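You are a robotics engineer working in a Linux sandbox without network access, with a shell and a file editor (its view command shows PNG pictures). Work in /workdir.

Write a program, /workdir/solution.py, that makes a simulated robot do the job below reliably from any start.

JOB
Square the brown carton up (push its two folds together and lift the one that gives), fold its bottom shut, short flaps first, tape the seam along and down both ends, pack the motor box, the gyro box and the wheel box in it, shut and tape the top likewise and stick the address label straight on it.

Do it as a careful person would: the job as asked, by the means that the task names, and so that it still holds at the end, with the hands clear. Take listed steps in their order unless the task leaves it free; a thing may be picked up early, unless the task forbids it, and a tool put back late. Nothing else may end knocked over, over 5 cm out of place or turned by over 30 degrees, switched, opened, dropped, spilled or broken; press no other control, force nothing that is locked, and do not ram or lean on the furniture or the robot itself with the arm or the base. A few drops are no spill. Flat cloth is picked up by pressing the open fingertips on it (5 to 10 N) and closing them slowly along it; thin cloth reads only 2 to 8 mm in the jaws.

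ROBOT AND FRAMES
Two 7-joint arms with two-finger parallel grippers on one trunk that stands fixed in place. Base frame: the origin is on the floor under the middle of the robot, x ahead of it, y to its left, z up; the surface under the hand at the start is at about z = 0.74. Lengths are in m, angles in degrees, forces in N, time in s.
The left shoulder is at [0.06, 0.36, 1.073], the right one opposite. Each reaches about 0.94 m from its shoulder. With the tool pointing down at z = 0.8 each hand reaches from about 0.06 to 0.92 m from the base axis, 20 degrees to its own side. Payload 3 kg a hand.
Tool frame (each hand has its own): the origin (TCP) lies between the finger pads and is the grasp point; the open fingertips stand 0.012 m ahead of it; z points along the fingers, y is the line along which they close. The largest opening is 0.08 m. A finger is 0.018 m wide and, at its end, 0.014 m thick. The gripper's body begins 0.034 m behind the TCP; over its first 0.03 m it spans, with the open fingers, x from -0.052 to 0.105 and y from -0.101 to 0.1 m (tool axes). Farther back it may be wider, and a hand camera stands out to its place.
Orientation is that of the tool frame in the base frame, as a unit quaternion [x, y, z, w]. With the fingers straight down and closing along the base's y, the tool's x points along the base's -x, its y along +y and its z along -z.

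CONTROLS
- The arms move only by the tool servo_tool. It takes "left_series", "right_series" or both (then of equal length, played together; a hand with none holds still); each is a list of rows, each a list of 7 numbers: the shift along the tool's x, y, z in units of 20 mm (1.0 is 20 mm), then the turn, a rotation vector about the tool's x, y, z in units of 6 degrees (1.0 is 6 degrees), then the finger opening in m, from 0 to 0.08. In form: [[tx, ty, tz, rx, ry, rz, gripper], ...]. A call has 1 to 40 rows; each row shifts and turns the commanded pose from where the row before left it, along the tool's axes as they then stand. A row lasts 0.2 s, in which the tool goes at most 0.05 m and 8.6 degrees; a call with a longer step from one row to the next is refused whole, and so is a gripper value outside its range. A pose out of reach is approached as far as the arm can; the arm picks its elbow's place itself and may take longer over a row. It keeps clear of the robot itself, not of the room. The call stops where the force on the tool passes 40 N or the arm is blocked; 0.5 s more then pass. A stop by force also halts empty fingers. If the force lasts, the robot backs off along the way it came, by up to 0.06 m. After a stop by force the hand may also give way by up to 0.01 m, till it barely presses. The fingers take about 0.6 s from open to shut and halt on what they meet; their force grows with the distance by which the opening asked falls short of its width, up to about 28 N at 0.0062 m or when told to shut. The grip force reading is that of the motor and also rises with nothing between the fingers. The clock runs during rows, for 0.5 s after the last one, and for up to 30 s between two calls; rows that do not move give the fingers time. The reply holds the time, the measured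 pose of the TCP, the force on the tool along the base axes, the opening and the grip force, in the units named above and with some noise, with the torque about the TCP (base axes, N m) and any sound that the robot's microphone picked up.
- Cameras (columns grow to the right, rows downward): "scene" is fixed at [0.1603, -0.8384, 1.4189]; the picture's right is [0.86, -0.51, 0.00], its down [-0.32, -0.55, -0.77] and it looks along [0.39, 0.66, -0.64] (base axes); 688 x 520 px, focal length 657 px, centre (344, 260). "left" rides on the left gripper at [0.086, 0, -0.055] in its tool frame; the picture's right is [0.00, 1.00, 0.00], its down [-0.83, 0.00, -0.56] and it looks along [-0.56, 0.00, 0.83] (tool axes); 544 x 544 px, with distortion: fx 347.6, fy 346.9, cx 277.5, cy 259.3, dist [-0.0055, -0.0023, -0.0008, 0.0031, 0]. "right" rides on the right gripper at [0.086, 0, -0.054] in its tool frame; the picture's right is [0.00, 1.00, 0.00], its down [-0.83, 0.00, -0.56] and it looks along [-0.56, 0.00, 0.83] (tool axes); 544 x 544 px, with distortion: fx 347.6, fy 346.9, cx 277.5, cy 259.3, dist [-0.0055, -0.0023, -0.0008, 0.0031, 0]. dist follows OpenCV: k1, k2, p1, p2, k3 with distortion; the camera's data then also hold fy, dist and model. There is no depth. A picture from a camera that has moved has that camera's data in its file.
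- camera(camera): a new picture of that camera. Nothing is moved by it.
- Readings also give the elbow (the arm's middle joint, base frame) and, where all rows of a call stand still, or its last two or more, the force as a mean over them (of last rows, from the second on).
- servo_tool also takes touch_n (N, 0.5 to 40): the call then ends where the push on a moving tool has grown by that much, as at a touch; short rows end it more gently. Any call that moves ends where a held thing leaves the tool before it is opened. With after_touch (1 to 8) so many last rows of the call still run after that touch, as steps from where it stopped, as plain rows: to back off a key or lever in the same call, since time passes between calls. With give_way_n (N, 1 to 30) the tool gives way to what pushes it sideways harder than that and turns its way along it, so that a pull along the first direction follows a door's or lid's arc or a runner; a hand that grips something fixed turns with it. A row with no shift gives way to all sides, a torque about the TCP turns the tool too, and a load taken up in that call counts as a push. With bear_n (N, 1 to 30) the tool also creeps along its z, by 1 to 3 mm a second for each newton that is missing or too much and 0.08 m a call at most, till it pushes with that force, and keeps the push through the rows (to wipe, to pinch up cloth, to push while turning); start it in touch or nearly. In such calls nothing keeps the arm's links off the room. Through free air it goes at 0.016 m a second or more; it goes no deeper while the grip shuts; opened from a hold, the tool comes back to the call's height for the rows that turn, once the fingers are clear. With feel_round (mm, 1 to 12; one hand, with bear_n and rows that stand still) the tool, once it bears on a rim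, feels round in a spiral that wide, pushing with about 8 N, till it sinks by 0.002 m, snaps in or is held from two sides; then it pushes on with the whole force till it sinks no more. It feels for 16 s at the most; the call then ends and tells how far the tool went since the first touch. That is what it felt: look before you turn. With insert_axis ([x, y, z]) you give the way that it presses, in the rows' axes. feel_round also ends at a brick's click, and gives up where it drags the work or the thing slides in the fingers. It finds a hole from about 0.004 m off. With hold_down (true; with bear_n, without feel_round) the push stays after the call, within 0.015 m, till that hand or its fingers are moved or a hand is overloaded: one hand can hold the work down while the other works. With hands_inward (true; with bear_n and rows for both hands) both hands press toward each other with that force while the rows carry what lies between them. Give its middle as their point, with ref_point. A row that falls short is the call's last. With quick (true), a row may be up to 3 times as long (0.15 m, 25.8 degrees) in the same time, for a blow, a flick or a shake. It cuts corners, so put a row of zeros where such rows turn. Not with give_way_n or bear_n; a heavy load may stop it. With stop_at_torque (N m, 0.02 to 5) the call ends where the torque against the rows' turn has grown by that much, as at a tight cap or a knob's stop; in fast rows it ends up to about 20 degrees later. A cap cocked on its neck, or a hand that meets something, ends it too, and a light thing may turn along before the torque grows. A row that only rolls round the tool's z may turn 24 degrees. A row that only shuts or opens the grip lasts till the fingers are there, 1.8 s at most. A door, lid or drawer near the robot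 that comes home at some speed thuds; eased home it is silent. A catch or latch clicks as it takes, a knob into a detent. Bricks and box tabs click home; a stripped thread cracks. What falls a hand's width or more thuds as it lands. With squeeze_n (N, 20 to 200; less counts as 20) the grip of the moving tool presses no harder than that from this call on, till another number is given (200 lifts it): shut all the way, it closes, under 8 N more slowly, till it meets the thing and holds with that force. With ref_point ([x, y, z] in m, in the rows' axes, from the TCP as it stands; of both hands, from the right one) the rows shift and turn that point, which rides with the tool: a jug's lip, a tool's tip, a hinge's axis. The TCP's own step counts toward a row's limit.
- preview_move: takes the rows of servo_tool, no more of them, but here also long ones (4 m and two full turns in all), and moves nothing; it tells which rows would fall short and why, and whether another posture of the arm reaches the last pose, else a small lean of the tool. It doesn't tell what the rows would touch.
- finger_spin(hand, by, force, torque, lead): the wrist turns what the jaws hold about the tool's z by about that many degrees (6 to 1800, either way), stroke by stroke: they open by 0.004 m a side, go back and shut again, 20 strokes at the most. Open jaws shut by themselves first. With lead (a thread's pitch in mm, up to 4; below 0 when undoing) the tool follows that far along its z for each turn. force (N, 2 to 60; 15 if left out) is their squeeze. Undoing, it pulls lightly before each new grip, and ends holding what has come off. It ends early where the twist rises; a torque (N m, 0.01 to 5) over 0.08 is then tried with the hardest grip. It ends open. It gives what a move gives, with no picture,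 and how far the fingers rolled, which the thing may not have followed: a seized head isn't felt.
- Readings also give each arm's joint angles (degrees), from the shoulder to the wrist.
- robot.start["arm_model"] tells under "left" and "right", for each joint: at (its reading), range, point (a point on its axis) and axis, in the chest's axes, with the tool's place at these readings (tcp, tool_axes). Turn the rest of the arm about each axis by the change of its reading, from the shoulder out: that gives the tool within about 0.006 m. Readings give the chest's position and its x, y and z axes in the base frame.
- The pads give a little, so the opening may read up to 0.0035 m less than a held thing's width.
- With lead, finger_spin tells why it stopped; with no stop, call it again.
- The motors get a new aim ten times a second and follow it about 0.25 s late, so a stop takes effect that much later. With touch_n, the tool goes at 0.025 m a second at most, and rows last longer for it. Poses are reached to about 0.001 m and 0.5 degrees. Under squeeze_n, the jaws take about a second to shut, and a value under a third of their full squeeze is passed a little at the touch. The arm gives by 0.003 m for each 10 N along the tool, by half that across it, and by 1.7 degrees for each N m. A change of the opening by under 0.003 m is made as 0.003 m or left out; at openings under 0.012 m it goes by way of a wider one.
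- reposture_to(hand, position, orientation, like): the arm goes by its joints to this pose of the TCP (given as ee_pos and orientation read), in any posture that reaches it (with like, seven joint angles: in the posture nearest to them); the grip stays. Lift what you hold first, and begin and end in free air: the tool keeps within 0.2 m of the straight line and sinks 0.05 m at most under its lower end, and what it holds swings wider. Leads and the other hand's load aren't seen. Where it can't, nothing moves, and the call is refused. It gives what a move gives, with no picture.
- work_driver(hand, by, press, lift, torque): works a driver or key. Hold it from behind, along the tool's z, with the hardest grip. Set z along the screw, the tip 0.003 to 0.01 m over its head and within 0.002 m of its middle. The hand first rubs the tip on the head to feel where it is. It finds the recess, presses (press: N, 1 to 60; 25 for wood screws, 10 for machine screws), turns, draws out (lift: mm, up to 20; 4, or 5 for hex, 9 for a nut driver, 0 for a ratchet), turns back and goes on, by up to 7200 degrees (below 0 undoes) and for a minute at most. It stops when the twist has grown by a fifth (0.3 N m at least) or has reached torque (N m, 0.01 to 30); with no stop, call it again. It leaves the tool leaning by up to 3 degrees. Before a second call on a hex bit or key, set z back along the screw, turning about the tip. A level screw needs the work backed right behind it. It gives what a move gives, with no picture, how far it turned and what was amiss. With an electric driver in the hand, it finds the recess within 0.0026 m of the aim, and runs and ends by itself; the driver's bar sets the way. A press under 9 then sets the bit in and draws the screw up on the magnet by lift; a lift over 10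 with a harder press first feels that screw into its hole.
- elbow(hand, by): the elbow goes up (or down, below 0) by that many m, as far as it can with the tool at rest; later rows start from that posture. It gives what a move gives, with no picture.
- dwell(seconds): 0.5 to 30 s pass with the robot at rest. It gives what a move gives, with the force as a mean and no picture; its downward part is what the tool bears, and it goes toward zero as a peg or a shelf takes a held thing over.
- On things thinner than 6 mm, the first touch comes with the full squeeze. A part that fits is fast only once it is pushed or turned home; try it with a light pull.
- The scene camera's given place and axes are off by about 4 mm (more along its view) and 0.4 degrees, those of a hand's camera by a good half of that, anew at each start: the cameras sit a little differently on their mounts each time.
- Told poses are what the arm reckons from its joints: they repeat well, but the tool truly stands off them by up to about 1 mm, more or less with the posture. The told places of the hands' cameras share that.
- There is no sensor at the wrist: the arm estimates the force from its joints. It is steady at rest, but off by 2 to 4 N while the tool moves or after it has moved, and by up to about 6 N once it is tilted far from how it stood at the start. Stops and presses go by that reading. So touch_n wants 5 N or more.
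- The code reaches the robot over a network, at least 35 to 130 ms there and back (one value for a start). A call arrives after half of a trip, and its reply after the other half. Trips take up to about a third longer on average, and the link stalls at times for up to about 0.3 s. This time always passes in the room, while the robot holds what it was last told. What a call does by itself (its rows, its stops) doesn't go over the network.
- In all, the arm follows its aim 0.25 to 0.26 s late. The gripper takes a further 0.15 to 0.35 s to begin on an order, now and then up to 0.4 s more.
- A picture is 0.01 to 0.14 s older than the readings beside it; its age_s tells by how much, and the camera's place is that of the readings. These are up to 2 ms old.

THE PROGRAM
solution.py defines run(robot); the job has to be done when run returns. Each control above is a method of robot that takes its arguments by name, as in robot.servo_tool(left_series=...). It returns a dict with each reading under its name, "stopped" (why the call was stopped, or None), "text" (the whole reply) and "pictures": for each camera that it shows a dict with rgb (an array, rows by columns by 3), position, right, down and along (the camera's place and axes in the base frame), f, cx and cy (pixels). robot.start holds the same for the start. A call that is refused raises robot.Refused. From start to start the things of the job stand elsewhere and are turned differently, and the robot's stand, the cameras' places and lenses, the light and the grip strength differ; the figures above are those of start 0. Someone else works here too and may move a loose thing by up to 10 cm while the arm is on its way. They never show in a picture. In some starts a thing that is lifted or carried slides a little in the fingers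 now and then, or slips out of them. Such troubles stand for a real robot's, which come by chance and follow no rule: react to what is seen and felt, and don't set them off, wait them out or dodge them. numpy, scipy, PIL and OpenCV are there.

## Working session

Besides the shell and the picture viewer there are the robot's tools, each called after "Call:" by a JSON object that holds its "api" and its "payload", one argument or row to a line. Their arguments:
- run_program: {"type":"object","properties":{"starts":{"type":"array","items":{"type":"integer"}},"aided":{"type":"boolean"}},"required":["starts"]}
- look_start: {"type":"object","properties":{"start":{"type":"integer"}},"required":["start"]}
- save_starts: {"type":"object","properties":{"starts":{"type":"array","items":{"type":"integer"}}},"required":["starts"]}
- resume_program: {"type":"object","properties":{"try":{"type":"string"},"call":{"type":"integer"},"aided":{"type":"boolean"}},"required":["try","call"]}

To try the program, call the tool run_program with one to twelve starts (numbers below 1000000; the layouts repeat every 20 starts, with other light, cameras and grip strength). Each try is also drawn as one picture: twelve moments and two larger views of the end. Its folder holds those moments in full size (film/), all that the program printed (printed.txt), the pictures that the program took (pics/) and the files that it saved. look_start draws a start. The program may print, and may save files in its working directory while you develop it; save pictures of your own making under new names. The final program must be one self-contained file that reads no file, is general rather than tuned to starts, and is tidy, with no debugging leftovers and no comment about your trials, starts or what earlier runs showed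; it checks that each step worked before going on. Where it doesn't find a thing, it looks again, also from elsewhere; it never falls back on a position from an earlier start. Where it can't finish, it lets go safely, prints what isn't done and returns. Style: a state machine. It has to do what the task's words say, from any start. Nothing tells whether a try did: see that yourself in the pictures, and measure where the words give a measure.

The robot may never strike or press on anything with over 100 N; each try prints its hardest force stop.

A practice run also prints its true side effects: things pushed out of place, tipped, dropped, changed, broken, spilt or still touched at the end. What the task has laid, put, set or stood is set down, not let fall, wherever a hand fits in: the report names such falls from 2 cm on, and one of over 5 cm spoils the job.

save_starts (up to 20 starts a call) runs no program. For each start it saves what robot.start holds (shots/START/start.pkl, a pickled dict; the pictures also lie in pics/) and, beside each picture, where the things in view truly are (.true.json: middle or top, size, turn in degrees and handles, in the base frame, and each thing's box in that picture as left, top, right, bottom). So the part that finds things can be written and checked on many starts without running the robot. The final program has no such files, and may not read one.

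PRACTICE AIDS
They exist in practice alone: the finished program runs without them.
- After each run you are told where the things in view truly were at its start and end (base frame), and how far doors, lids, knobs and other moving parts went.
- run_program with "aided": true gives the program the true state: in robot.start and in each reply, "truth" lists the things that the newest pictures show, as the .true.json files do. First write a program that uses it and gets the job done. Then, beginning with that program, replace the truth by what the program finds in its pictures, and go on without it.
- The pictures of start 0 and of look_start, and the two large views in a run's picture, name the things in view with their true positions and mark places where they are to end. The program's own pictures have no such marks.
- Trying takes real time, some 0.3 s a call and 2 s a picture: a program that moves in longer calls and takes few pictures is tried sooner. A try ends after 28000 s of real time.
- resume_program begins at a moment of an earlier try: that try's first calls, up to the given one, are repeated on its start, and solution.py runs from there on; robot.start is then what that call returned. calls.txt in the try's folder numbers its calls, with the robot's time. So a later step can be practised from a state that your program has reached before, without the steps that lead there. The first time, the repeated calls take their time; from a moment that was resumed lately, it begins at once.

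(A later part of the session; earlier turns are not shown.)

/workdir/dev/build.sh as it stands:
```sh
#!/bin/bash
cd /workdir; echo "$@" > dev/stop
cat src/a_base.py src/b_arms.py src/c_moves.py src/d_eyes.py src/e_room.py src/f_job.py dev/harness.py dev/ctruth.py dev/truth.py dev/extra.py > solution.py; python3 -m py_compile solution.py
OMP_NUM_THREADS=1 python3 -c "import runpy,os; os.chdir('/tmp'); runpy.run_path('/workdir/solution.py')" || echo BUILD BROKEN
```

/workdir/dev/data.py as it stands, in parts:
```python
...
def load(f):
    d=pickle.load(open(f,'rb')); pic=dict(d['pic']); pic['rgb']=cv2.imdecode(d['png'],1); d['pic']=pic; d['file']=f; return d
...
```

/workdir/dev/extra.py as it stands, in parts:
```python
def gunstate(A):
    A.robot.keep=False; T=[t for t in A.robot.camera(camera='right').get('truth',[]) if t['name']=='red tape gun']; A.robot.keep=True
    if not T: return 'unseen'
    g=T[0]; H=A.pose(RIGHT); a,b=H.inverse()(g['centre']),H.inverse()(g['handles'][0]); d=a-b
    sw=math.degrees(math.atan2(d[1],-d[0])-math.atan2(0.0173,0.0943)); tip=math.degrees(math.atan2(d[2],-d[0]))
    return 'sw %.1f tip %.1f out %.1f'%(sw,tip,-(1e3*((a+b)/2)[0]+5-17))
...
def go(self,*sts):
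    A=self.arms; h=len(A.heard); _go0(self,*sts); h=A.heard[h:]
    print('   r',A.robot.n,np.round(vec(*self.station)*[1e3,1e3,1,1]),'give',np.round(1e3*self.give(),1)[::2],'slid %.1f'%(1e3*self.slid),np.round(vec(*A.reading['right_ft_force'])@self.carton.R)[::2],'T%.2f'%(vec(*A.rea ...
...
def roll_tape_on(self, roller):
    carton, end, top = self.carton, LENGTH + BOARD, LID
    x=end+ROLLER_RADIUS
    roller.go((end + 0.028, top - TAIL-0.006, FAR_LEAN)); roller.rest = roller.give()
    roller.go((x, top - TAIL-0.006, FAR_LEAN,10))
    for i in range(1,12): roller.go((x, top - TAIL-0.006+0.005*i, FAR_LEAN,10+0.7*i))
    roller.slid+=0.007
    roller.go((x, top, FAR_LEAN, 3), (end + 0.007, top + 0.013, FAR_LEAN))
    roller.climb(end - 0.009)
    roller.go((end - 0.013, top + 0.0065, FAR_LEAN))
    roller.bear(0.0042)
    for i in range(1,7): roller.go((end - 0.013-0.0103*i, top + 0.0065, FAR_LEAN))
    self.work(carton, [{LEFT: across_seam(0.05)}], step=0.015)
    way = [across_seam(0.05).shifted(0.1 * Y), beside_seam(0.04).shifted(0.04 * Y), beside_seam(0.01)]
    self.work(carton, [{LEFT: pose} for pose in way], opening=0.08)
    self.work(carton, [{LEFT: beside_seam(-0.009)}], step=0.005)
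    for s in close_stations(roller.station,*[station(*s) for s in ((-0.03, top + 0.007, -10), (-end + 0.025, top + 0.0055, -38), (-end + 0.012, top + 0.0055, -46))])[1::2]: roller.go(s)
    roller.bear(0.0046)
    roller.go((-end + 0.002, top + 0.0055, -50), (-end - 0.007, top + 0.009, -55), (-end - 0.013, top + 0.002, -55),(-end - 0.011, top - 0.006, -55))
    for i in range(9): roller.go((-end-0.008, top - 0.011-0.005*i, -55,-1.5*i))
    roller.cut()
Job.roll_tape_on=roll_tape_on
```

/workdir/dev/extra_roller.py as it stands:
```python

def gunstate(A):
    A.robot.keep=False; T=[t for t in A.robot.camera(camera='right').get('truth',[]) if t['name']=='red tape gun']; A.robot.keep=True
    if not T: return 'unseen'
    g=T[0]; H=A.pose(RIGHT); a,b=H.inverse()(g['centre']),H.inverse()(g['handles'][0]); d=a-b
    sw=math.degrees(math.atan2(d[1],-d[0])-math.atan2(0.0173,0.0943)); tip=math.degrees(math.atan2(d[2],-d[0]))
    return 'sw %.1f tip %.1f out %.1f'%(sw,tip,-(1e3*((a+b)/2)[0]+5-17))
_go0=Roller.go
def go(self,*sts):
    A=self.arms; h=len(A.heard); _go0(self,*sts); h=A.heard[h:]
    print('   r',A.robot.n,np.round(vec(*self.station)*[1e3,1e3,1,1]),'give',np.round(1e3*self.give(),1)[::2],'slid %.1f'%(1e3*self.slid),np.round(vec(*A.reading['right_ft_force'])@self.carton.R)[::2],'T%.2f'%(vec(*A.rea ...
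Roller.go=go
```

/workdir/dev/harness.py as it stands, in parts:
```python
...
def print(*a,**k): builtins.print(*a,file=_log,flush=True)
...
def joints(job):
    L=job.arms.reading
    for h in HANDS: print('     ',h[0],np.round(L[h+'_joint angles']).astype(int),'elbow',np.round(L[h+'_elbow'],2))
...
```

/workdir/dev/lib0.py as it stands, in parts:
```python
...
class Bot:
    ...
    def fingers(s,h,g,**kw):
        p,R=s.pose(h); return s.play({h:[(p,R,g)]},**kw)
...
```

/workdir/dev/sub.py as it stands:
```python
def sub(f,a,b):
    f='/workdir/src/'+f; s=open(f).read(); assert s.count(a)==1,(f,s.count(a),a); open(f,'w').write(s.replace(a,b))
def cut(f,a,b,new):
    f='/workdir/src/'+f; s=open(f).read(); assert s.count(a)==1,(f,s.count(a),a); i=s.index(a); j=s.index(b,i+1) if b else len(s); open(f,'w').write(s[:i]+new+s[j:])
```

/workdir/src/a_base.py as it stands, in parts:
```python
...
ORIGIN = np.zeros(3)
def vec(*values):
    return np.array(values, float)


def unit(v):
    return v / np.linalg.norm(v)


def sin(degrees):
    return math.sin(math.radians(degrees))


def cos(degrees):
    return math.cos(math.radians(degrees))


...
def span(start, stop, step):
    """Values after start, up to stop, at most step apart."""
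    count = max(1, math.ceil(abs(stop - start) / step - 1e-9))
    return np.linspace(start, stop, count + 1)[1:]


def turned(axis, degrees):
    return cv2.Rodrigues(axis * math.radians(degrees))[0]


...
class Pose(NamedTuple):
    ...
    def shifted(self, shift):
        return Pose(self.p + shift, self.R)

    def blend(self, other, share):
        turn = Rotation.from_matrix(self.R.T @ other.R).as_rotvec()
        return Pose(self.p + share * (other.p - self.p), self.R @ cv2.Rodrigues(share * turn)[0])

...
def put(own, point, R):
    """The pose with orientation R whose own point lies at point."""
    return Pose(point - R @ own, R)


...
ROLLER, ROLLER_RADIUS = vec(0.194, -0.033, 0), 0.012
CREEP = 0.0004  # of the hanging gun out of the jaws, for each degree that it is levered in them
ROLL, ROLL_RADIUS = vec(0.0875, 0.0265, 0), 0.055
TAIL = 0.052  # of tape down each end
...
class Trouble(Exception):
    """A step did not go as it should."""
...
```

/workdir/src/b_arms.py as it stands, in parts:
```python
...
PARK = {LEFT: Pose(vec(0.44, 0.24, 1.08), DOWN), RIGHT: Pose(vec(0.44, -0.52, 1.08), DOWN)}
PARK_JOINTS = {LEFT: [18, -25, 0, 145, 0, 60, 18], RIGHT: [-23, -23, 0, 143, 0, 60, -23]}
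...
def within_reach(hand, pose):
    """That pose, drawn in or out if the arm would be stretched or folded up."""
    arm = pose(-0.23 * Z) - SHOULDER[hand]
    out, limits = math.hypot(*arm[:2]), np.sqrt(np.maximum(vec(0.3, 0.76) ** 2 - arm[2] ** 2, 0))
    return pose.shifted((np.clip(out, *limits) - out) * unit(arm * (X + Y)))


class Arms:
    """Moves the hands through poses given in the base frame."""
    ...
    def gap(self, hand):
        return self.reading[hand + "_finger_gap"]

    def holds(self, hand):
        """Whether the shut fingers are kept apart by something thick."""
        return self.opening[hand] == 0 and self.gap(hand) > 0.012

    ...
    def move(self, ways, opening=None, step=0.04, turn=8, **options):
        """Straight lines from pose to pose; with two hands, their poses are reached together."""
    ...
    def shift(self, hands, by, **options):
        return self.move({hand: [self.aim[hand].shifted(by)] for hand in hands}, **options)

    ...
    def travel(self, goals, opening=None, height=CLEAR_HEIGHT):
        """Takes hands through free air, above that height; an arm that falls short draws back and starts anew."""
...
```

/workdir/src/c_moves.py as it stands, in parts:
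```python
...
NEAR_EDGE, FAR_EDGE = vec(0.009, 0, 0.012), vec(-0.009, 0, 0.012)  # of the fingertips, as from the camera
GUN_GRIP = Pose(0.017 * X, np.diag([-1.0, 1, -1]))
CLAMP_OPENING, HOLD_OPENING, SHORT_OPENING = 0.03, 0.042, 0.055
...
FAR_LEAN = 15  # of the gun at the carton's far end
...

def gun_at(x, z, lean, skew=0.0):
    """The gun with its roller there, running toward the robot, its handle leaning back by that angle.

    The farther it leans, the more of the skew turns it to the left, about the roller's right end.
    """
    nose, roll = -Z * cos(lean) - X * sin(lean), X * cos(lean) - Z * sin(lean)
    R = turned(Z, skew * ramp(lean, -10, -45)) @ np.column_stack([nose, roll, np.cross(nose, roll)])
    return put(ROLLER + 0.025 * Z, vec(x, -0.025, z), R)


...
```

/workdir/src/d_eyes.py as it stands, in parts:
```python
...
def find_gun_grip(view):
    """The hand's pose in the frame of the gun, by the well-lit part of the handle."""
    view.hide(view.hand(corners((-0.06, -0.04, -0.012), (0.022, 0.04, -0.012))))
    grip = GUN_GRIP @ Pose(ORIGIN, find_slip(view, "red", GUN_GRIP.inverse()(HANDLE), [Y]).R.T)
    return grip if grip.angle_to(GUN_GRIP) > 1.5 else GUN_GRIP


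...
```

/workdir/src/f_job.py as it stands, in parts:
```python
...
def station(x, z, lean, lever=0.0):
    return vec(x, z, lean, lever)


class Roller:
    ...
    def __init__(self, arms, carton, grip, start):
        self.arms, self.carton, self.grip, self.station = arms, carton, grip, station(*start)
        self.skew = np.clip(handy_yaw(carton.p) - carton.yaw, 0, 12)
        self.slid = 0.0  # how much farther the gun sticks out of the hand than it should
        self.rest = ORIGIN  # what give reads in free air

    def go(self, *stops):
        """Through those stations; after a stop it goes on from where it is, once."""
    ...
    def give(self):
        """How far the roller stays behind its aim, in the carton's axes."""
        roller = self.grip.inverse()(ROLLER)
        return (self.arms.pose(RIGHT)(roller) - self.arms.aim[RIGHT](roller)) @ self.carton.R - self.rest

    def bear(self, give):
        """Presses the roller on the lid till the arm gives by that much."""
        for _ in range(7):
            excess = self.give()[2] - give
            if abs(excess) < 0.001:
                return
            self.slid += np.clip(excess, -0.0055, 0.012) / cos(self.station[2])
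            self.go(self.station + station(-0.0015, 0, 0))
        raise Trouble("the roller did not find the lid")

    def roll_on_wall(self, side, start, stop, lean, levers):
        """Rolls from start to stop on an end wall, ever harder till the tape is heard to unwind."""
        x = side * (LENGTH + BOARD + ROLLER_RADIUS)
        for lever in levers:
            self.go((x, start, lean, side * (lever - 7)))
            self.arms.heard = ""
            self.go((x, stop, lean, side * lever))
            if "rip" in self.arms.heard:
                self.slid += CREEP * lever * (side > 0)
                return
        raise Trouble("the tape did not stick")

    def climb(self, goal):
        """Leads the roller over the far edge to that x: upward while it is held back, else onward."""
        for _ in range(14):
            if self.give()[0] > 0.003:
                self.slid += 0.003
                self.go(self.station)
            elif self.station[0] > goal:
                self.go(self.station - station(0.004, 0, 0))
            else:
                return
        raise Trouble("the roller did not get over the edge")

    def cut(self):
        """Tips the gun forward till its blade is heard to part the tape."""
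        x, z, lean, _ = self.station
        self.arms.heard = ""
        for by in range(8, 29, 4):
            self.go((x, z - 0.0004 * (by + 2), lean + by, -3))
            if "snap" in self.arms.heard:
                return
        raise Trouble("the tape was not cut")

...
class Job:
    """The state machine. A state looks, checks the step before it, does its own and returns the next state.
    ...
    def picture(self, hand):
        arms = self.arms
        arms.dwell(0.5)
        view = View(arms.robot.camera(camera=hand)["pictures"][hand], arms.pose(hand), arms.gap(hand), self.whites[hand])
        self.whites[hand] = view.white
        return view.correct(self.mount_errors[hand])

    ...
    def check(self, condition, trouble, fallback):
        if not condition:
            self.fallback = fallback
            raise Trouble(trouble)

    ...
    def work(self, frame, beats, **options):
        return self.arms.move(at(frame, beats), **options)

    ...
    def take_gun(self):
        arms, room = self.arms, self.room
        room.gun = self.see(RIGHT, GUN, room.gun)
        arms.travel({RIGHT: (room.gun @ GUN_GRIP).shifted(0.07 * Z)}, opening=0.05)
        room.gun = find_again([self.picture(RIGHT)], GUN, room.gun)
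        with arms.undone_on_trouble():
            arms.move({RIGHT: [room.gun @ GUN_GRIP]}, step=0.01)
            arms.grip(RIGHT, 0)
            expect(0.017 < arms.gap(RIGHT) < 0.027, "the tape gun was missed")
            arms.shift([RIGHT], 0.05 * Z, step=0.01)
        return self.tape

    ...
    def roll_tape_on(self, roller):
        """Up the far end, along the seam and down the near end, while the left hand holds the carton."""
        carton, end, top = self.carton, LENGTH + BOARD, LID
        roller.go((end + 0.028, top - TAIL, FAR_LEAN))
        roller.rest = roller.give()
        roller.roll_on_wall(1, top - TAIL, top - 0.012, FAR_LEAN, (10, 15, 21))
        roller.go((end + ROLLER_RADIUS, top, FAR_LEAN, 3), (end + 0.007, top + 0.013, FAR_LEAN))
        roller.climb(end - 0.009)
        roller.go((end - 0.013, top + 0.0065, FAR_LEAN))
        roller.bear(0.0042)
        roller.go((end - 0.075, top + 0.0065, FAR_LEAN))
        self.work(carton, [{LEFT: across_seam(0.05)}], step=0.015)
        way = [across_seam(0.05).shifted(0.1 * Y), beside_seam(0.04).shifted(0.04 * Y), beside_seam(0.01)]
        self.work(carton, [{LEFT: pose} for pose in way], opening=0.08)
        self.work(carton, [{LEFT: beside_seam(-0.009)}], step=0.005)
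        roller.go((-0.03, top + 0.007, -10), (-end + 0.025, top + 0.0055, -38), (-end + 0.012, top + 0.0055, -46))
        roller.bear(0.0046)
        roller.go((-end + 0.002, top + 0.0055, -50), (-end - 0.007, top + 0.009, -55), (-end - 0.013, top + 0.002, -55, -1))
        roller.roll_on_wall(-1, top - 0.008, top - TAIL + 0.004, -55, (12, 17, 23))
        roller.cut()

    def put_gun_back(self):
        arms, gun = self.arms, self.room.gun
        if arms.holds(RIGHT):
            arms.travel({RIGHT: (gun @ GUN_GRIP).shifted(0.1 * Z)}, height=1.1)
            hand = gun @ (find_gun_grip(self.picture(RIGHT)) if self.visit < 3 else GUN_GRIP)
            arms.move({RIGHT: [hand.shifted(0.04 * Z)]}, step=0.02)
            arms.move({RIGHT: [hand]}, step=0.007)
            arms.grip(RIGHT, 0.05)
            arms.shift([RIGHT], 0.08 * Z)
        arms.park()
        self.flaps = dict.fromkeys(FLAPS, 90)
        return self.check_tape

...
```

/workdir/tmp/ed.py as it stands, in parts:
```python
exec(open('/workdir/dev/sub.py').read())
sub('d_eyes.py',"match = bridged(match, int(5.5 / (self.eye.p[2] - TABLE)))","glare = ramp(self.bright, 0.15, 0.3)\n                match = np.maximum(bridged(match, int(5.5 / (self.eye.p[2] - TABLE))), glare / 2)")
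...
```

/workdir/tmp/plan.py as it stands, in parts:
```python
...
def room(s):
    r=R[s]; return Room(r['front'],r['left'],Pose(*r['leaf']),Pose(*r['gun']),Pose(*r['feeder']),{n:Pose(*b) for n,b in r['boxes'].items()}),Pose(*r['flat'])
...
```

```bash
cd /workdir; cat > /tmp/e1.py <<'EOF'
exec(open('/workdir/dev/sub.py').read())
sub('a_base.py','CREEP = 0.0004 ','NOSE = vec(0.2025, -0.0415, -0.028)\nCREEP = 0.00033 ')
sub('c_moves.py','def gun_at(','''def gun_raised(grip):
    """The hand's way while it raises the lying gun about its nose; held level, the gun would tip in the fingers."""
    return [put(NOSE, NOSE, turned(unit(X + Y), angle)) @ grip for angle in range(0, 56, 5)]


def gun_at(''')
sub('f_job.py','''        self.rest = ORIGIN  # what give reads in free air
''','''        self.rest = ORIGIN  # what give reads in free air
        self.lever = np.interp(arms.reading[RIGHT + "_finger_force"], (20, 29), (17, 6))
''')
cut('f_job.py','    def roll_on_wall','    def climb','''    def roll_on_wall(self, x, start, stop, lean):
        """Rolls from start to stop on an end wall, ever harder till the tape is heard to unwind."""
        for _ in range(3):
            self.go((x, start, lean, np.sign(x) * (self.lever - 4)))
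            self.arms.heard = ""
            self.go((x, stop, lean, np.sign(x) * self.lever))
            if "rip" in self.arms.heard:
                return
            self.lever += 4
        raise Trouble("the tape did not stick")

''')
sub('f_job.py','''        x, z, lean, _ = self.station
        self.arms.heard = ""
        for by in range(8, 29, 4):
            self.go((x, z - 0.0004 * (by + 2), lean + by, -3))''','''        x, z, lean, lever = self.station
        self.arms.heard = ""
        for by in range(8, 29, 4):
            self.go((x, z - 0.0004 * (by + 2), lean + by, lever - by / 8))''')
cut('f_job.py','        roller.roll_on_wall(1,','        roller.climb(','''        roller.roll_on_wall(end + ROLLER_RADIUS, top - TAIL, top - 0.026, FAR_LEAN)
        roller.go((end + ROLLER_RADIUS, top - 0.003, FAR_LEAN, roller.lever + 2))
        roller.slid += CREEP * roller.lever
        roller.go((end + ROLLER_RADIUS, top, FAR_LEAN, 3), (end + 0.007, top + 0.013, FAR_LEAN))
''')
cut('f_job.py','        roller.go((-end + 0.002','        roller.cut()','''        roller.go((-end + 0.002, top + 0.0055, -50), (-end - 0.007, top + 0.009, -55), (-end - 0.013, top + 0.002, -55),
                  (-end - 0.011, top - 0.004, -55), (-end - 0.006, top - 0.01, -55, -1))
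        roller.roll_on_wall(-end - 0.008, top - 0.018, top - TAIL + 0.004, -55)
''')
sub('f_job.py','''            arms.shift([RIGHT], 0.05 * Z, step=0.01)
        return self.tape''','''            self.work(room.gun, [{RIGHT: pose} for pose in gun_raised(GUN_GRIP)])
        return self.tape''')
cut('f_job.py','            arms.travel({RIGHT: (gun @ GUN_GRIP).shifted(0.1 * Z)}','            arms.grip(RIGHT, 0.05)','''            arms.travel({RIGHT: (gun @ gun_raised(GUN_GRIP)[-1]).shifted(0.08 * Z)}, height=1.1)
            way = gun_raised((find_gun_grip(self.picture(RIGHT)) if self.visit < 3 else GUN_GRIP).shifted(-0.005 * X))[::-1]
            self.work(gun, [{RIGHT: way[0].shifted(0.02 * Z)}], step=0.02)
            self.work(gun, [{RIGHT: pose} for pose in way], step=0.008)
''')
EOF
python3 /tmp/e1.py; cp dev/extra_roller.py dev/extra.py; cat >> dev/extra.py <<'EOF'
_grip0=Arms.grip
def grip(self,hand,o):
    if hand==RIGHT and self.holds(RIGHT): print('   before release',gunstate(self),np.round(self.reading['right_ft_force']))
    _grip0(self,hand,o)
    if hand==RIGHT and o==0: print('   grip force',self.reading['right_finger_force'],gunstate(self))
Arms.grip=grip
_tape=Job.tape
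def tape(self):
    print('   raised',gunstate(self.arms),np.round(self.arms.reading['right_ft_force']),self.arms.reading['right_finger_force']); joints(self); return _tape(self)
Job.tape=tape
EOF
dev/build.sh turn_over trouble
cat > tmp/k41.py <<'EOF'
exec(open('/workdir/dev/dry.py').read())
import pickle
R=pickle.load(open('/workdir/tmp/rooms.pkl','rb'))
for s in sorted(R):
    g=Pose(*R[s]['gun']); way=[g@p for p in gun_raised(GUN_GRIP)]
    way=[PARK[RIGHT].blend(way[0].shifted(0.07*Z),t) for t in np.linspace(0,1,8)]+way
    way+=[way[-1].shifted(Z*t*(1.1-way[-1].p[2])) for t in np.linspace(0,1,5)]
    print(s,'%.2f %.2f %4.0f'%(*g.p[:2],g.yaw),end=' '); check(RIGHT,way,q=np.array(PARK_JOINTS[RIGHT],float))
EOF
python3 tmp/k41.py
```

```text
0 0.49 -0.55   -3 r ok min [-36 -24 -12  45  -3  17 -35] max [ -9  54   6 145  17 139 -19]
1 0.49 -0.58   10 r BAD[23, 24] min [-33 -24 -14  22  -3  18 -48] max [-11  65  14 144  17 151 -21]
2 0.52 -0.43   18 r ok min [-19 -24  -8  40  -3  16 -36] max [  0  55   8 146  12 142 -21]
3 0.39 -0.51   -7 r ok min [-26 -24 -32  93  -5   9 -48] max [ 14  33  -4 161  41 123 -16]
4 0.62 -0.48   16 r BAD[17, 18, 19, 20, 21, 22] min [-25 -24  -9  23  -3  27 -35] max [ -5  77  26 142  10 144 -15]
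5 0.50 -0.44    2 r ok min [-23 -24  -8  66  -3  15 -31] max [ -1  46   0 147  21 130 -15]
6 0.54 -0.46   -9 r ok min [-29 -24  -8  59  -3  18 -25] max [ -3  50   2 144  27 129  -6]
7 0.46 -0.47   10 r ok min [-21 -24 -13  72  -3  11 -38] max [  1  43  -3 151  18 130 -20]
8 0.54 -0.54   13 r BAD[19, 20, 21, 22, 23, 24] min [-29 -24 -10  21  -3  21 -42] max [ -9  78  19 143  12 149 -21]
9 0.49 -0.35    1 r ok min [-18 -24  -8  83  -3  12 -26] max [  6  38  -2 151  26 121  -1]
10 0.44 -0.48   12 r ok min [-20 -24 -17  75  -4  10 -45] max [  3  41  -4 153  22 130 -21]
11 0.40 -0.50    2 r ok min [-23 -24 -29  89  -5   9 -51] max [ 13  35  -4 159  37 125 -20]
12 0.50 -0.49   -9 r ok min [-30 -24  -9  68  -3  16 -29] max [ -4  46  -2 146  24 128 -11]
13 0.43 -0.53   -9 r ok min [-31 -24 -19  77  -4  12 -35] max [ -3  41  -4 151  25 127 -16]
14 0.42 -0.37   -7 r ok min [-18 -24 -15 104  -4   6 -29] max [ 14  27  -4 161  28 115   4]
15 0.40 -0.45   -6 r ok min [-21 -24 -27  99  -4   7 -36] max [ 18  30  -4 162  37 119  -8]
16 0.48 -0.44   -5 r ok min [-23 -24  -9  79  -3  13 -29] max [  0  40  -4 150  24 124  -7]
17 0.49 -0.44  -11 r ok min [-25 -24  -9  80  -3  14 -26] max [ -1  40  -4 148  27 122  -2]
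18 0.51 -0.53   -1 r ok min [-35 -24 -11  36  -3  18 -34] max [ -8  56  11 144  17 142 -16]
19 0.51 -0.45   19 r ok min [-19 -24  -8  48  -3  15 -39] max [ -1  52   4 147  11 140 -21]
```

Call:
{"api": "resume_program", "payload": {
  "try": "088_start55",
  "call": 189,
  "aided": true
}}

```text
start 55: the program ran to its end; ended at 496 s after 75 calls; force stops 1, the hardest at 40 N; side effects: parcel front bottom is still touched; parcel gun is still touched; picture: runs/098_start55/film.png
truly, at the start (base frame, m): brown carton inside top [0.289, -0.104, 0.811], turned -88.0 degrees; wheel box middle [0.457, 0.165, 0.755], turned -121.0 degrees; address label middle [0.566, 0.121, 0.815], turned -72.0 degrees; label feeder middle [0.602, 0.132, 0.777], turned -72.0 degrees; brown carton back top flap middle [0.412, -0.235, 0.75], turned to 0.0 degrees (shut 90.0, open 0.0); carton leaflet middle [0.786, -0.2, 0.873], turned -81.0 degrees; red tape gun middle [0.454, -0.432, 0.769], turned -7.0 degrees; brown carton front top flap middle [0.407, -0.1, 0.742], turned to 0.0 degrees (shut 90.0, open 0.0); brown carton back wall middle [0.333, -0.237, 0.75], turned to 178.0 degrees (shut 90.0, open 0.0); brown carton left top flap middle [0.402, -0.072, 0.748], turned to 0.0 degrees (shut 90.0, open 0.0); brown carton right wall middle [0.334, -0.265, 0.744], turned to 2.0 degrees (shut 90.0, open 0.0); yellow video lead middle [0.63, 0.525, 0.743]; yellow video plug middle [0.747, 0.502, 0.746], turned -90.0 degrees; brown carton left wall middle [0.327, -0.075, 0.748], turned to 2.0 degrees (shut 90.0, open 0.0); yellow video plug middle [0.747, 0.548, 0.746], turned -90.0 degrees; brown carton back bottom flap middle [0.254, -0.24, 0.75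], turned to 0.0 degrees (shut 90.0, open 0.0)
truly, at the end (base frame, m): brown carton middle [0.517, -0.099, 0.853], turned -169.0 degrees; motor box middle [0.313, 0.085, 0.758], turned -10.0 degrees; brown carton inside top [0.531, -0.167, 0.892], turned -169.0 degrees; gyro box middle [0.36, 0.184, 0.753], turned 96.0 degrees; wheel box middle [0.463, 0.182, 0.755], turned -71.0 degrees; address label middle [0.566, 0.121, 0.815], turned -72.0 degrees; brown carton front bottom flap middle [0.524, -0.132, 0.897], turned to 90.5 degrees (shut 90.0, open 0.0); red tape gun middle [0.589, -0.321, 1.095], turned 100.0 degrees; brown carton back bottom flap middle [0.532, -0.202, 0.897], turned to 90.4 degrees (shut 90.0, open 0.0); brown carton right wall middle [0.433, -0.187, 0.853], turned to 87.1 degrees (shut 90.0, open 0.0); brown carton left wall middle [0.623, -0.148, 0.853], turned to 87.1 degrees (shut 90.0, open 0.0); brown carton front top flap middle [0.517, -0.099, 0.774], turned to -0.4 degrees (shut 90.0, open 0.0); brown carton back wall middle [0.538, -0.236, 0.853], turned to 92.9 degrees (shut 90.0, open 0.0); brown carton right top flap middle [0.433, -0.186, 0.778], turned to 0.0 degrees (shut 90.0, open 0.0); brown carton back top flap middle [0.538, -0.235, 0.774], turned to 1.8 degrees (shut 90.0, open 0.0); label feeder middle [0.602, 0.132, 0.777], turned -72.0 degrees
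truly, parts that move: brown carton back top flap turns from 90 (shut) to 0 (open) degrees: 0 at the start, -0.2 to 2.2 on the way, 1.8 at the end; brown carton front top flap turns from 90 (shut) to 0 (open) degrees: 0 at the start, -0.6 to 1.3 on the way, -0.4 at the end; brown carton back wall turns from 90 (shut) to 0 (open) degrees: 178 at the start, 50.7 to 178 on the way, 92.9 at the end; brown carton left top flap turns from 90 (shut) to 0 (open) degrees: 0 at the start, 0 to 0 on the way, -0 at the end; brown carton right wall turns from 90 (shut) to 0 (open) degrees: 2 at the start, 2 to 129.3 on the way, 87.1 at the end; brown carton left wall turns from 90 (shut) to 0 (open) degrees: 2 at the start, 2 to 129.3 on the way, 87.1 at the end; brown carton back bottom flap turns from 90 (shut) to 0 (open) degrees: 0 at the start, -1.5 to 90.6 on the way, 90.4 at the end; brown carton left bottom flap turns from 90 (shut) to 0 (open) degrees: 0 at the start, 0 to 157.7 on the way, 94.1 at the end
```

```bash
cd /workdir; cat runs/098_start55/log.txt | cut -c1-150 | head -90
```

```text
resumed /workdir/runs/088_start55/ck_189_take_gun.pkl
   192 tape gun at 0.401 -0.443 -6 err   0.7  -0.2   0.7 q0.96
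   195 tape gun at 0.401 -0.443 -6 err   1.4  -0.2   0.7 q0.85
   grip force 20.7 sw 0.1 tip 0.2 out -0.7
== tape call 200 t=424
   raised sw 0.1 tip 0.8 out -0.2 [ 0.  1. -6.] 21.3
      l [ 48  27   2 116 -41  10  50] elbow [0.2  0.2  1.32]
      r [-70  40  45 110  -1  91 -13] elbow [ 0.2  -0.57  1.28]
   r 206 [126.  -5.  15.   0.] give [-0.1 -1. ] slid 0.0 [-0. -5.] T-0.21 22.0 sw -0.0 tip 0.9 out -0.2  
   r 208 [110.  -5.  15.  12.] give [ 4.5 -1.5] slid 0.0 [ 7. -4.] T-0.93 25.6 sw 10.3 tip 1.2 out 0.2  
   r 210 [110.  20.  15.  16.] give [ 5.4 -2.5] slid 0.0 [ 5. -7.] T-1.00 27.0 sw 14.5 tip 0.3 out 0.9 1 
   r 212 [110.  44.  15.  18.] give [ 4.8 -4. ] slid 0.0 [ 4. -8.] T-0.96 28.0 sw 16.5 tip 0.3 out 0.6 1 
   r 214 [106.  60.  15.   0.] give [-0.3 -0.1] slid 5.2 [-0. -6.] T-0.23 22.0 sw -0.2 tip 0.9 out 5.9  
   r 216 [102.  60.  15.   0.] give [-0.5 -0.5] slid 5.2 [ 0. -5.] T-0.18 22.0 sw -0.2 tip 0.9 out 5.6  
   r 218 [98. 60. 15.  0.] give [-0.4 -0.2] slid 5.2 [ 1. -6.] T-0.08 22.0 sw 0.4 tip 0.8 out 6.0  
   r 220 [94. 60. 15.  0.] give [-0.6  0.2] slid 5.2 [ 0. -5.] T-0.11 22.0 sw -0.2 tip 0.9 out 6.2  
   r 222 [90. 60. 15.  0.] give [-0.8 -0. ] slid 5.2 [ 1. -4.] T-0.25 22.0 sw 0.4 tip 0.8 out 6.2  
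   r 224 [86. 53. 15.  0.] give [-3.   4.1] slid 5.2 [1. 5.] T0.34 22.2 sw -1.2 tip 0.7 out 6.3 1 
   r 226 [24. 53. 15.  0.] give [-3.1  2.4] slid 5.2 [4. 3.] T0.33 22.5 sw -2.0 tip 0.7 out 6.2 2 
   r 231 [-87.  52. -46.   0.] give [0.2 1.9] slid 5.2 [2. 2.] T-0.71 22.5 sw 2.1 tip -0.2 out 4.2 4 
   r 233 [-88.  52. -46.   0.] give [1.5 2.7] slid 1.4 [-0.  6.] T-0.83 22.7 sw 3.1 tip -0.4 out 3.9  
   r 235 [-90.  52. -46.   0.] give [1.9 3.3] slid -1.3 [-1.  6.] T-0.90 22.9 sw 3.5 tip 0.3 out 3.6  
   r 237 [-91.  52. -46.   0.] give [1.9 3.1] slid -3.1 [0. 6.] T-0.84 23.2 sw 4.3 tip 0.1 out 3.4  
   r 239 [-93.  52. -46.   0.] give [1.9 3.6] slid -5.3 [-0.  5.] T-0.80 23.3 sw 4.3 tip -0.6 out 3.3 1 
   r 241 [-105.   36.  -55.   -1.] give [1.9 3.1] slid -5.3 [-0.  0.] T-0.92 24.8 sw 9.0 tip -0.4 out 2.3 1 
   r 243 [-107.   28.  -55.  -12.] give [-0.2  0.5] slid -5.3 [ 1. -0.] T-0.50 22.5 sw 2.1 tip -0.3 out 4.4  
   r 245 [-107.   -1.  -55.  -16.] give [1.  2.9] slid -5.3 [-1.  1.] T-0.77 24.4 sw 7.7 tip 0.2 out 3.1 2 
   r 247 [-107.   -5.  -47.  -17.] give [2.1 3.5] slid -5.3 [-2. -1.] T-0.92 25.4 sw 10.2 tip -0.1 out 2.6  
   r 249 [-107.   -7.  -43.  -17.] give [2.4 4.2] slid -5.3 [-2.  2.] T-1.09 25.9 sw 11.6 tip -0.2 out 1.9 1 
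   r 251 [-107.   -9.  -39.  -18.] give [3.1 4.6] slid -5.3 [-1.  2.] T-1.02 26.6 sw 13.2 tip 0.0 out 1.4  
   r 253 [-107.  -10.  -35.  -18.] give [2.9 4.3] slid -5.3 [-1.  2.] T-1.19 27.5 sw 15.5 tip -0.1 out 1.0 1 
   r 255 [-107.  -12.  -31.  -19.] give [3.8 4.8] slid -5.3 [-2.  3.] T-1.20 28.4 sw 17.4 tip 0.3 out 0.8  
   r 257 [-107.  -13.  -27.  -19.] give [6.3 6.5] slid -5.3 [-4.  7.] T-1.57 29.3 sw 19.2 tip 1.8 out 0.9 1 
   roller skew 5 slid -5.3 gap 29.3
   SOUND 259 ['snap']
   r 259 [-95. 126.   0.   0.] give [-0.  -0.6] slid -5.3 [-1. -5.] T-0.17 22.0 sw -0.1 tip 6.5 out 20.4  snap
tape: the tape was not cut
  264 t=495  l[0.507 -0.111 0.914] F[-1 -1 19] g80.0 j4=123| r[0.572 -0.326 1.150] F[1 2 -5] g22.0 j4=112|  bbf=90.4 btf=1.8 fbf=90.5 lw=87.1 | C [0.5
      l [  1  31  44 123  -7  10 -36] elbow [0.28 0.3  1.31]
      r [-70  23  57 112  59 102  56] elbow [ 0.18 -0.49  1.34]
end 264 495.2 not done: ['tape the bottom', 'pack the motor box', 'pack the gyro box', 'pack the wheel box', 'fold the top shut', 'tape the top', 'sti
```

```bash
cd /workdir; cat > /tmp/e1.py <<'EOF'
exec(open('/workdir/dev/sub.py').read())
cut('c_moves.py','    return [put(NOSE, NOSE','def gun_at(','''    way = [put(NOSE, NOSE, turned(vec(cos(30), sin(30), 0), angle)) @ grip for angle in range(0, 56, 5)]
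    return way + [way[-1].shifted(vec(-0.06, 0, 0.08) * share) for share in span(0, 1, 0.2)]


''')
cut('f_job.py','            arms.travel({RIGHT: (gun @ gun_raised','            arms.grip(RIGHT, 0.05)','''            arms.travel({RIGHT: gun @ gun_raised(GUN_GRIP)[-1]}, height=1.1)
            grip = find_gun_grip(self.picture(RIGHT)) if self.visit < 3 else GUN_GRIP
            self.work(gun, [{RIGHT: pose} for pose in gun_raised(grip.shifted(-0.005 * X))[::-1]], step=0.012)
''')
sub('f_job.py','''        self.lever = np''','''        self.gap = arms.gap(RIGHT)
        self.lever = np''')
cut('f_job.py','    def bear(self','            if abs(excess)','''    def bear(self, give):
        """Presses the roller on the lid till the arm and the jaws together give by that much."""
        for _ in range(7):
            levered = (self.arms.gap(RIGHT) - self.gap) / FINGER_WIDTH
            excess = self.give()[2] + levered * abs((gun_at(*self.station[:3]) @ self.grip).p[0] - self.station[0]) - give
''')
sub('f_job.py','''(-end - 0.007, top + 0.009, -55), (-end - 0.013, top + 0.002, -55),
                  (-end - 0.011, top - 0.004, -55),''','''(-end - 0.007, top + 0.009, -55), (-end - 0.017, top + 0.004, -55),
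                  (-end - 0.015, top - 0.006, -55),''')
sub('c_moves.py','GUN_GRIP = ','FINGER_WIDTH = 0.018\nGUN_GRIP = ')
EOF
python3 /tmp/e1.py; dev/build.sh turn_over trouble; python3 tmp/k41.py | grep BAD
```

```text
4 0.62 -0.48   16 r BAD[18, 19, 20, 21, 22, 28] min [-38 -24  -9  21  -3  27 -41] max [ -5  82  38 142  18 140 -18]
```

Call:
{"api": "resume_program", "payload": {
  "try": "088_start55",
  "call": 189,
  "aided": true
}}

```text
start 55: the program ran to its end; ended at 526 s after 81 calls; force stops 0; side effects: none; picture: runs/099_start55/film.png
truly, at the start (base frame, m): brown carton inside top [0.289, -0.104, 0.811], turned -88.0 degrees; wheel box middle [0.457, 0.165, 0.755], turned -121.0 degrees; address label middle [0.566, 0.121, 0.815], turned -72.0 degrees; label feeder middle [0.602, 0.132, 0.777], turned -72.0 degrees; brown carton back top flap middle [0.412, -0.235, 0.75], turned to 0.0 degrees (shut 90.0, open 0.0); carton leaflet middle [0.786, -0.2, 0.873], turned -81.0 degrees; red tape gun middle [0.454, -0.432, 0.769], turned -7.0 degrees; brown carton front top flap middle [0.407, -0.1, 0.742], turned to 0.0 degrees (shut 90.0, open 0.0); brown carton back wall middle [0.333, -0.237, 0.75], turned to 178.0 degrees (shut 90.0, open 0.0); brown carton left top flap middle [0.402, -0.072, 0.748], turned to 0.0 degrees (shut 90.0, open 0.0); brown carton right wall middle [0.334, -0.265, 0.744], turned to 2.0 degrees (shut 90.0, open 0.0); yellow video lead middle [0.63, 0.525, 0.743]; yellow video plug middle [0.747, 0.502, 0.746], turned -90.0 degrees; brown carton left wall middle [0.327, -0.075, 0.748], turned to 2.0 degrees (shut 90.0, open 0.0); yellow video plug middle [0.747, 0.548, 0.746], turned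 -90.0 degrees; brown carton back bottom flap middle [0.254, -0.24, 0.75], turned to 0.0 degrees (shut 90.0, open 0.0)
truly, at the end (base frame, m): brown carton middle [0.518, -0.097, 0.853], turned -168.0 degrees; motor box middle [0.313, 0.085, 0.758], turned -10.0 degrees; brown carton inside top [0.532, -0.165, 0.892], turned -168.0 degrees; gyro box middle [0.36, 0.184, 0.753], turned 96.0 degrees; wheel box middle [0.463, 0.182, 0.755], turned -71.0 degrees; address label middle [0.566, 0.121, 0.815], turned -72.0 degrees; brown carton right bottom flap middle [0.468, -0.18, 0.893], turned to 90.8 degrees (shut 90.0, open 0.0); brown carton left bottom flap middle [0.59, -0.151, 0.891], turned to 94.0 degrees (shut 90.0, open 0.0); brown carton back bottom flap middle [0.533, -0.2, 0.898], turned to 90.1 degrees (shut 90.0, open 0.0); brown carton front bottom flap middle [0.525, -0.131, 0.897], turned to 90.4 degrees (shut 90.0, open 0.0); brown carton right wall middle [0.434, -0.186, 0.853], turned to 87.1 degrees (shut 90.0, open 0.0); brown carton left wall middle [0.624, -0.146, 0.853], turned to 87.1 degrees (shut 90.0, open 0.0); brown carton back wall middle [0.54, -0.234, 0.853], turned to 92.9 degrees (shut 90.0, open 0.0); brown carton right top flap middle [0.434, -0.185, 0.778], turned to 0.0 degrees (shut 90.0, open 0.0); brown carton left top flap middle [0.624, -0.146, 0.778], turned to -0.0 degrees (shut 90.0, open 0.0); brown carton back top flap middle [0.54, -0.233, 0.774], turned to 1.0 degrees (shut 90.0, open 0.0)
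truly, parts that move: brown carton back top flap turns from 90 (shut) to 0 (open) degrees: 0 at the start, 0 to 2 on the way, 1 at the end; brown carton front top flap turns from 90 (shut) to 0 (open) degrees: 0 at the start, -0.3 to 1.2 on the way, 0.6 at the end; brown carton back wall turns from 90 (shut) to 0 (open) degrees: 178 at the start, 92.9 to 178 on the way, 92.9 at the end; brown carton left top flap turns from 90 (shut) to 0 (open) degrees: 0 at the start, 0 to 0 on the way, -0 at the end; brown carton right wall turns from 90 (shut) to 0 (open) degrees: 2 at the start, 2 to 87.1 on the way, 87.1 at the end; brown carton left wall turns from 90 (shut) to 0 (open) degrees: 2 at the start, 2 to 87.1 on the way, 87.1 at the end; brown carton back bottom flap turns from 90 (shut) to 0 (open) degrees: 0 at the start, 0 to 90.5 on the way, 90.1 at the end; brown carton right bottom flap turns from 90 (shut) to 0 (open) degrees: 93.3 at the start, 90.8 to 93.3 on the way, 90.8 at the end
```

```bash
cd /workdir; cat runs/099_start55/log.txt | cut -c1-150 | head -90
```

```text
resumed /workdir/runs/088_start55/ck_189_take_gun.pkl
   192 tape gun at 0.401 -0.443 -6 err   0.9  -0.4   0.7 q0.95
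   195 tape gun at 0.401 -0.443 -6 err   1.1  -0.3   0.7 q0.85
   grip force 21.2 sw 0.1 tip 0.0 out 0.5
== tape call 200 t=424
   raised sw -0.4 tip 1.2 out 0.1 [ 2.  2. -8.] 20.9
      l [ 48  27   2 116 -41  10  51] elbow [0.2  0.2  1.32]
      r [-101   22   65  131   10   86  -27] elbow [ 0.1  -0.52  1.35]
   r 206 [126.  -5.  15.   0.] give [-1.1 -0.8] slid 0.0 [ 0. -5.] T-0.16 22.0 sw 0.2 tip 1.7 out 0.4  
   r 208 [110.  -5.  15.  12.] give [ 4.5 -2. ] slid 0.0 [ 6. -4.] T-0.91 25.7 sw 10.7 tip 0.8 out 1.4  
   r 210 [110.  20.  15.  16.] give [ 4.5 -2.7] slid 0.0 [ 6. -6.] T-1.03 27.3 sw 14.7 tip 1.6 out 1.6 1 
   r 212 [110.  44.  15.  18.] give [ 4.6 -3.5] slid 0.0 [ 4. -8.] T-0.90 28.2 sw 17.0 tip 0.9 out 2.0 1 
   r 214 [106.  60.  15.   0.] give [-0.5 -0.2] slid 5.2 [-0. -6.] T-0.23 22.0 sw -0.2 tip 1.6 out 7.6  
   r 216 [102.  60.  15.   0.] give [-0.8  0.5] slid 5.2 [-0. -5.] T-0.20 22.0 sw 0.6 tip 1.5 out 7.6  
   r 218 [98. 60. 15.  0.] give [-1.7  0.5] slid 5.2 [ 1. -3.] T0.06 22.0 sw 0.1 tip 1.6 out 7.5  
   r 220 [94. 60. 15.  0.] give [-1.   0.5] slid 5.2 [ 2. -1.] T-0.05 22.0 sw 0.6 tip 1.6 out 7.6  
   r 222 [90. 60. 15.  0.] give [-2.4  1. ] slid 5.2 [ 1. -1.] T-0.05 22.0 sw 0.3 tip 1.7 out 7.7 1 
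   r 224 [86. 53. 15.  0.] give [-2.6  4.6] slid 5.2 [1. 5.] T0.42 22.4 sw -1.4 tip 0.8 out 7.7 1 
   r 226 [84. 53. 15.  0.] give [-2.5  2.3] slid 7.4 [1. 4.] T0.40 22.4 sw -1.3 tip 1.4 out 7.7  
   r 228 [24. 53. 15.  0.] give [-2.7  2.4] slid 7.4 [3. 3.] T0.28 22.4 sw -1.3 tip 0.8 out 7.6 2 
   r 233 [-87.  52. -46.   0.] give [0.8 2. ] slid 7.4 [ 2. -0.] T-0.55 22.3 sw 1.9 tip -0.2 out 5.8 3 
   r 235 [-105.   36.  -55.   -1.] give [-2.2 -1.8] slid 7.4 [-2. -5.] T0.35 22.3 sw -1.3 tip -0.5 out 6.3  
   r 237 [-107.   28.  -55.  -12.] give [-2.7 -2. ] slid 7.4 [-4. -4.] T0.40 25.9 sw -11.1 tip -0.3 out 10.7 1 
   r 239 [-107.   -1.  -55.  -16.] give [-2.5 -1.5] slid 7.4 [-5. -4.] T0.59 27.7 sw -15.4 tip 0.9 out 12.5 1 
   r 241 [-107.   -5.  -47.  -17.] give [-3.  -1.6] slid 7.4 [-6. -5.] T0.59 28.0 sw -16.5 tip 0.8 out 12.4  
   SOUND 243 ['snap']
   r 243 [-107.   -7.  -43.  -17.] give [-3.2 -1.7] slid 7.4 [-7. -4.] T0.58 28.1 sw -16.2 tip 1.1 out 12.6  snap
   roller skew 5 slid 7.4 gap 28.1
   r 245 [-95. 126.   0.   0.] give [0.6 0. ] slid 7.4 [ 2. -6.] T-0.07 22.0 sw -0.1 tip 1.5 out 13.4  
== put_gun_back call 248 t=488
   gun in hand [-14.  -0.   0.] [-14.   0.  -2.]
   before release sw 0.2 tip 1.4 out 13.6 [ 0.  1. -0.]
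== check_tape call 259 t=513
   264 carton at 0.530 -0.164 13 flaps 90 90 90 90 (94 91 90 90) err   1.3   1.2   0.7 sh 87.1 q0.95
   269 taped True
== turn_over call 270 t=526
end 270 525.7 not done: ['pack the motor box', 'pack the gyro box', 'pack the wheel box', 'fold the top shut', 'tape the top', 'stick the label on']
```

```bash
cd /workdir; cat > /tmp/e1.py <<'EOF'
exec(open('/workdir/dev/sub.py').read())
cut('c_moves.py','def gun_raised','def gun_at(','''def gun_raised(gun, grip):
    """The hand's way while it raises the lying gun about its nose; held level, the gun would tip in the fingers."""
    way = [gun @ put(NOSE, NOSE, turned(vec(cos(30), sin(30), 0), angle)) @ grip for angle in range(0, 56, 5)]
    return way[:4] + [within_reach(RIGHT, pose) for pose in way[4:] + [way[-1].shifted(vec(-0.06, 0, 0.08))]]


''')
sub('f_job.py','self.work(room.gun, [{RIGHT: pose} for pose in gun_raised(GUN_GRIP)])','arms.move({RIGHT: gun_raised(room.gun, GUN_GRIP)}, step=0.02)')
sub('f_job.py','gun @ gun_raised(GUN_GRIP)[-1]','gun_raised(gun, GUN_GRIP)[-1]')
sub('f_job.py','self.work(gun, [{RIGHT: pose} for pose in gun_raised(grip.shifted(-0.005 * X))[::-1]], step=0.012)','arms.move({RIGHT: gun_raised(gun, grip.shifted(-0.008 * X))[::-1]}, step=0.012)')
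EOF
python3 /tmp/e1.py; sed -i 's/\[g@p for p in gun_raised(GUN_GRIP)\]/gun_raised(g,GUN_GRIP)/' tmp/k41.py; python3 tmp/k41.py | awk '$1==4||$1==8||$1==1||/BAD/'; grep -n "short\|STOP\|NOTE" runs/088_start60/log.txt | cut -c1-330 | head; grep -A3 "^fold_short" runs/088_start60/log.txt | head -4 | cut -c1-200; grep -A3 "^fold_short" runs/088_start61/log.txt | head -4| cut -c1-200
```

```text
1 0.49 -0.58   10 r ok min [-33 -24 -13  66  -3  18 -52] max [-12  56  -4 144  17 131 -21]
4 0.62 -0.48   16 r ok min [-29 -24  -9  38  -3  27 -41] max [ -5  57  12 142  20 139 -21]
8 0.54 -0.54   13 r ok min [-30 -24 -10  63  -3  21 -47] max [ -9  58  -2 143  17 133 -21]
31:== fold_short_flaps call 128 t=239
32:   NOTE 133 ['left hand out of reach, approached as far as the arm can: row 14 (row 14: the arm would meet the other arm; short by 0.011 m and 1.0 degrees)']
33:   NOTE 135 ['left hand out of reach, approached as far as the arm can: row 4 (row 4: the arm would meet the other arm; short by 0.011 m and 0.0 degrees)']
34:fold_short_flaps: the left hand fell short
38:== fold_short_flaps call 139 t=256
40:   NOTE 149 ['left hand out of reach, approached as far as the arm can: row 14 (row 14: the arm would meet the other arm; short by 0.009 m and 1.0 degrees)']
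41:   NOTE 151 ['left hand out of reach, approached as far as the arm can: row 4 (row 4: the arm would meet the other arm; short by 0.009 m and 0.0 degrees)']
42:fold_short_flaps: the left hand fell short
46:== fold_short_flaps call 155 t=281
48:   NOTE 165 ['left hand out of reach, approached as far as the arm can: row 14 (row 14: the arm would meet the other arm; short by 0.008 m and 1.0 degrees)']
fold_short_flaps: the left hand fell short
  138 t=254  l[0.419 -0.299 1.040] F[-1 -2 1] g54.8 j4=88| r[0.687 -0.209 1.040] F[1 -1 1] g54.5 j4=74|  lw=85.2 | C [0.534, -0.193, 0.853] yaw -159.0 tilt 90
      l [ 46  30  22  88 -37  48  14] elbow [0.19 0.18 1.31]
      r [-21  41  45  74 -10  94 -88] elbow [ 0.32 -0.4   1.27]
fold_short_flaps: the left hand fell short
  138 t=265  l[0.421 -0.308 1.040] F[0 -0 0] g55.1 j4=87| r[0.693 -0.225 1.040] F[1 -1 1] g55.1 j4=73|  lw=83.9 | C [0.542, -0.2, 0.853] yaw -162.0 tilt 90
      l [ 47  31  21  87 -35  47  10] elbow [0.19 0.17 1.3 ]
      r [-21  40  42  73  -8  94 -87] elbow [ 0.32 -0.4   1.27]
```

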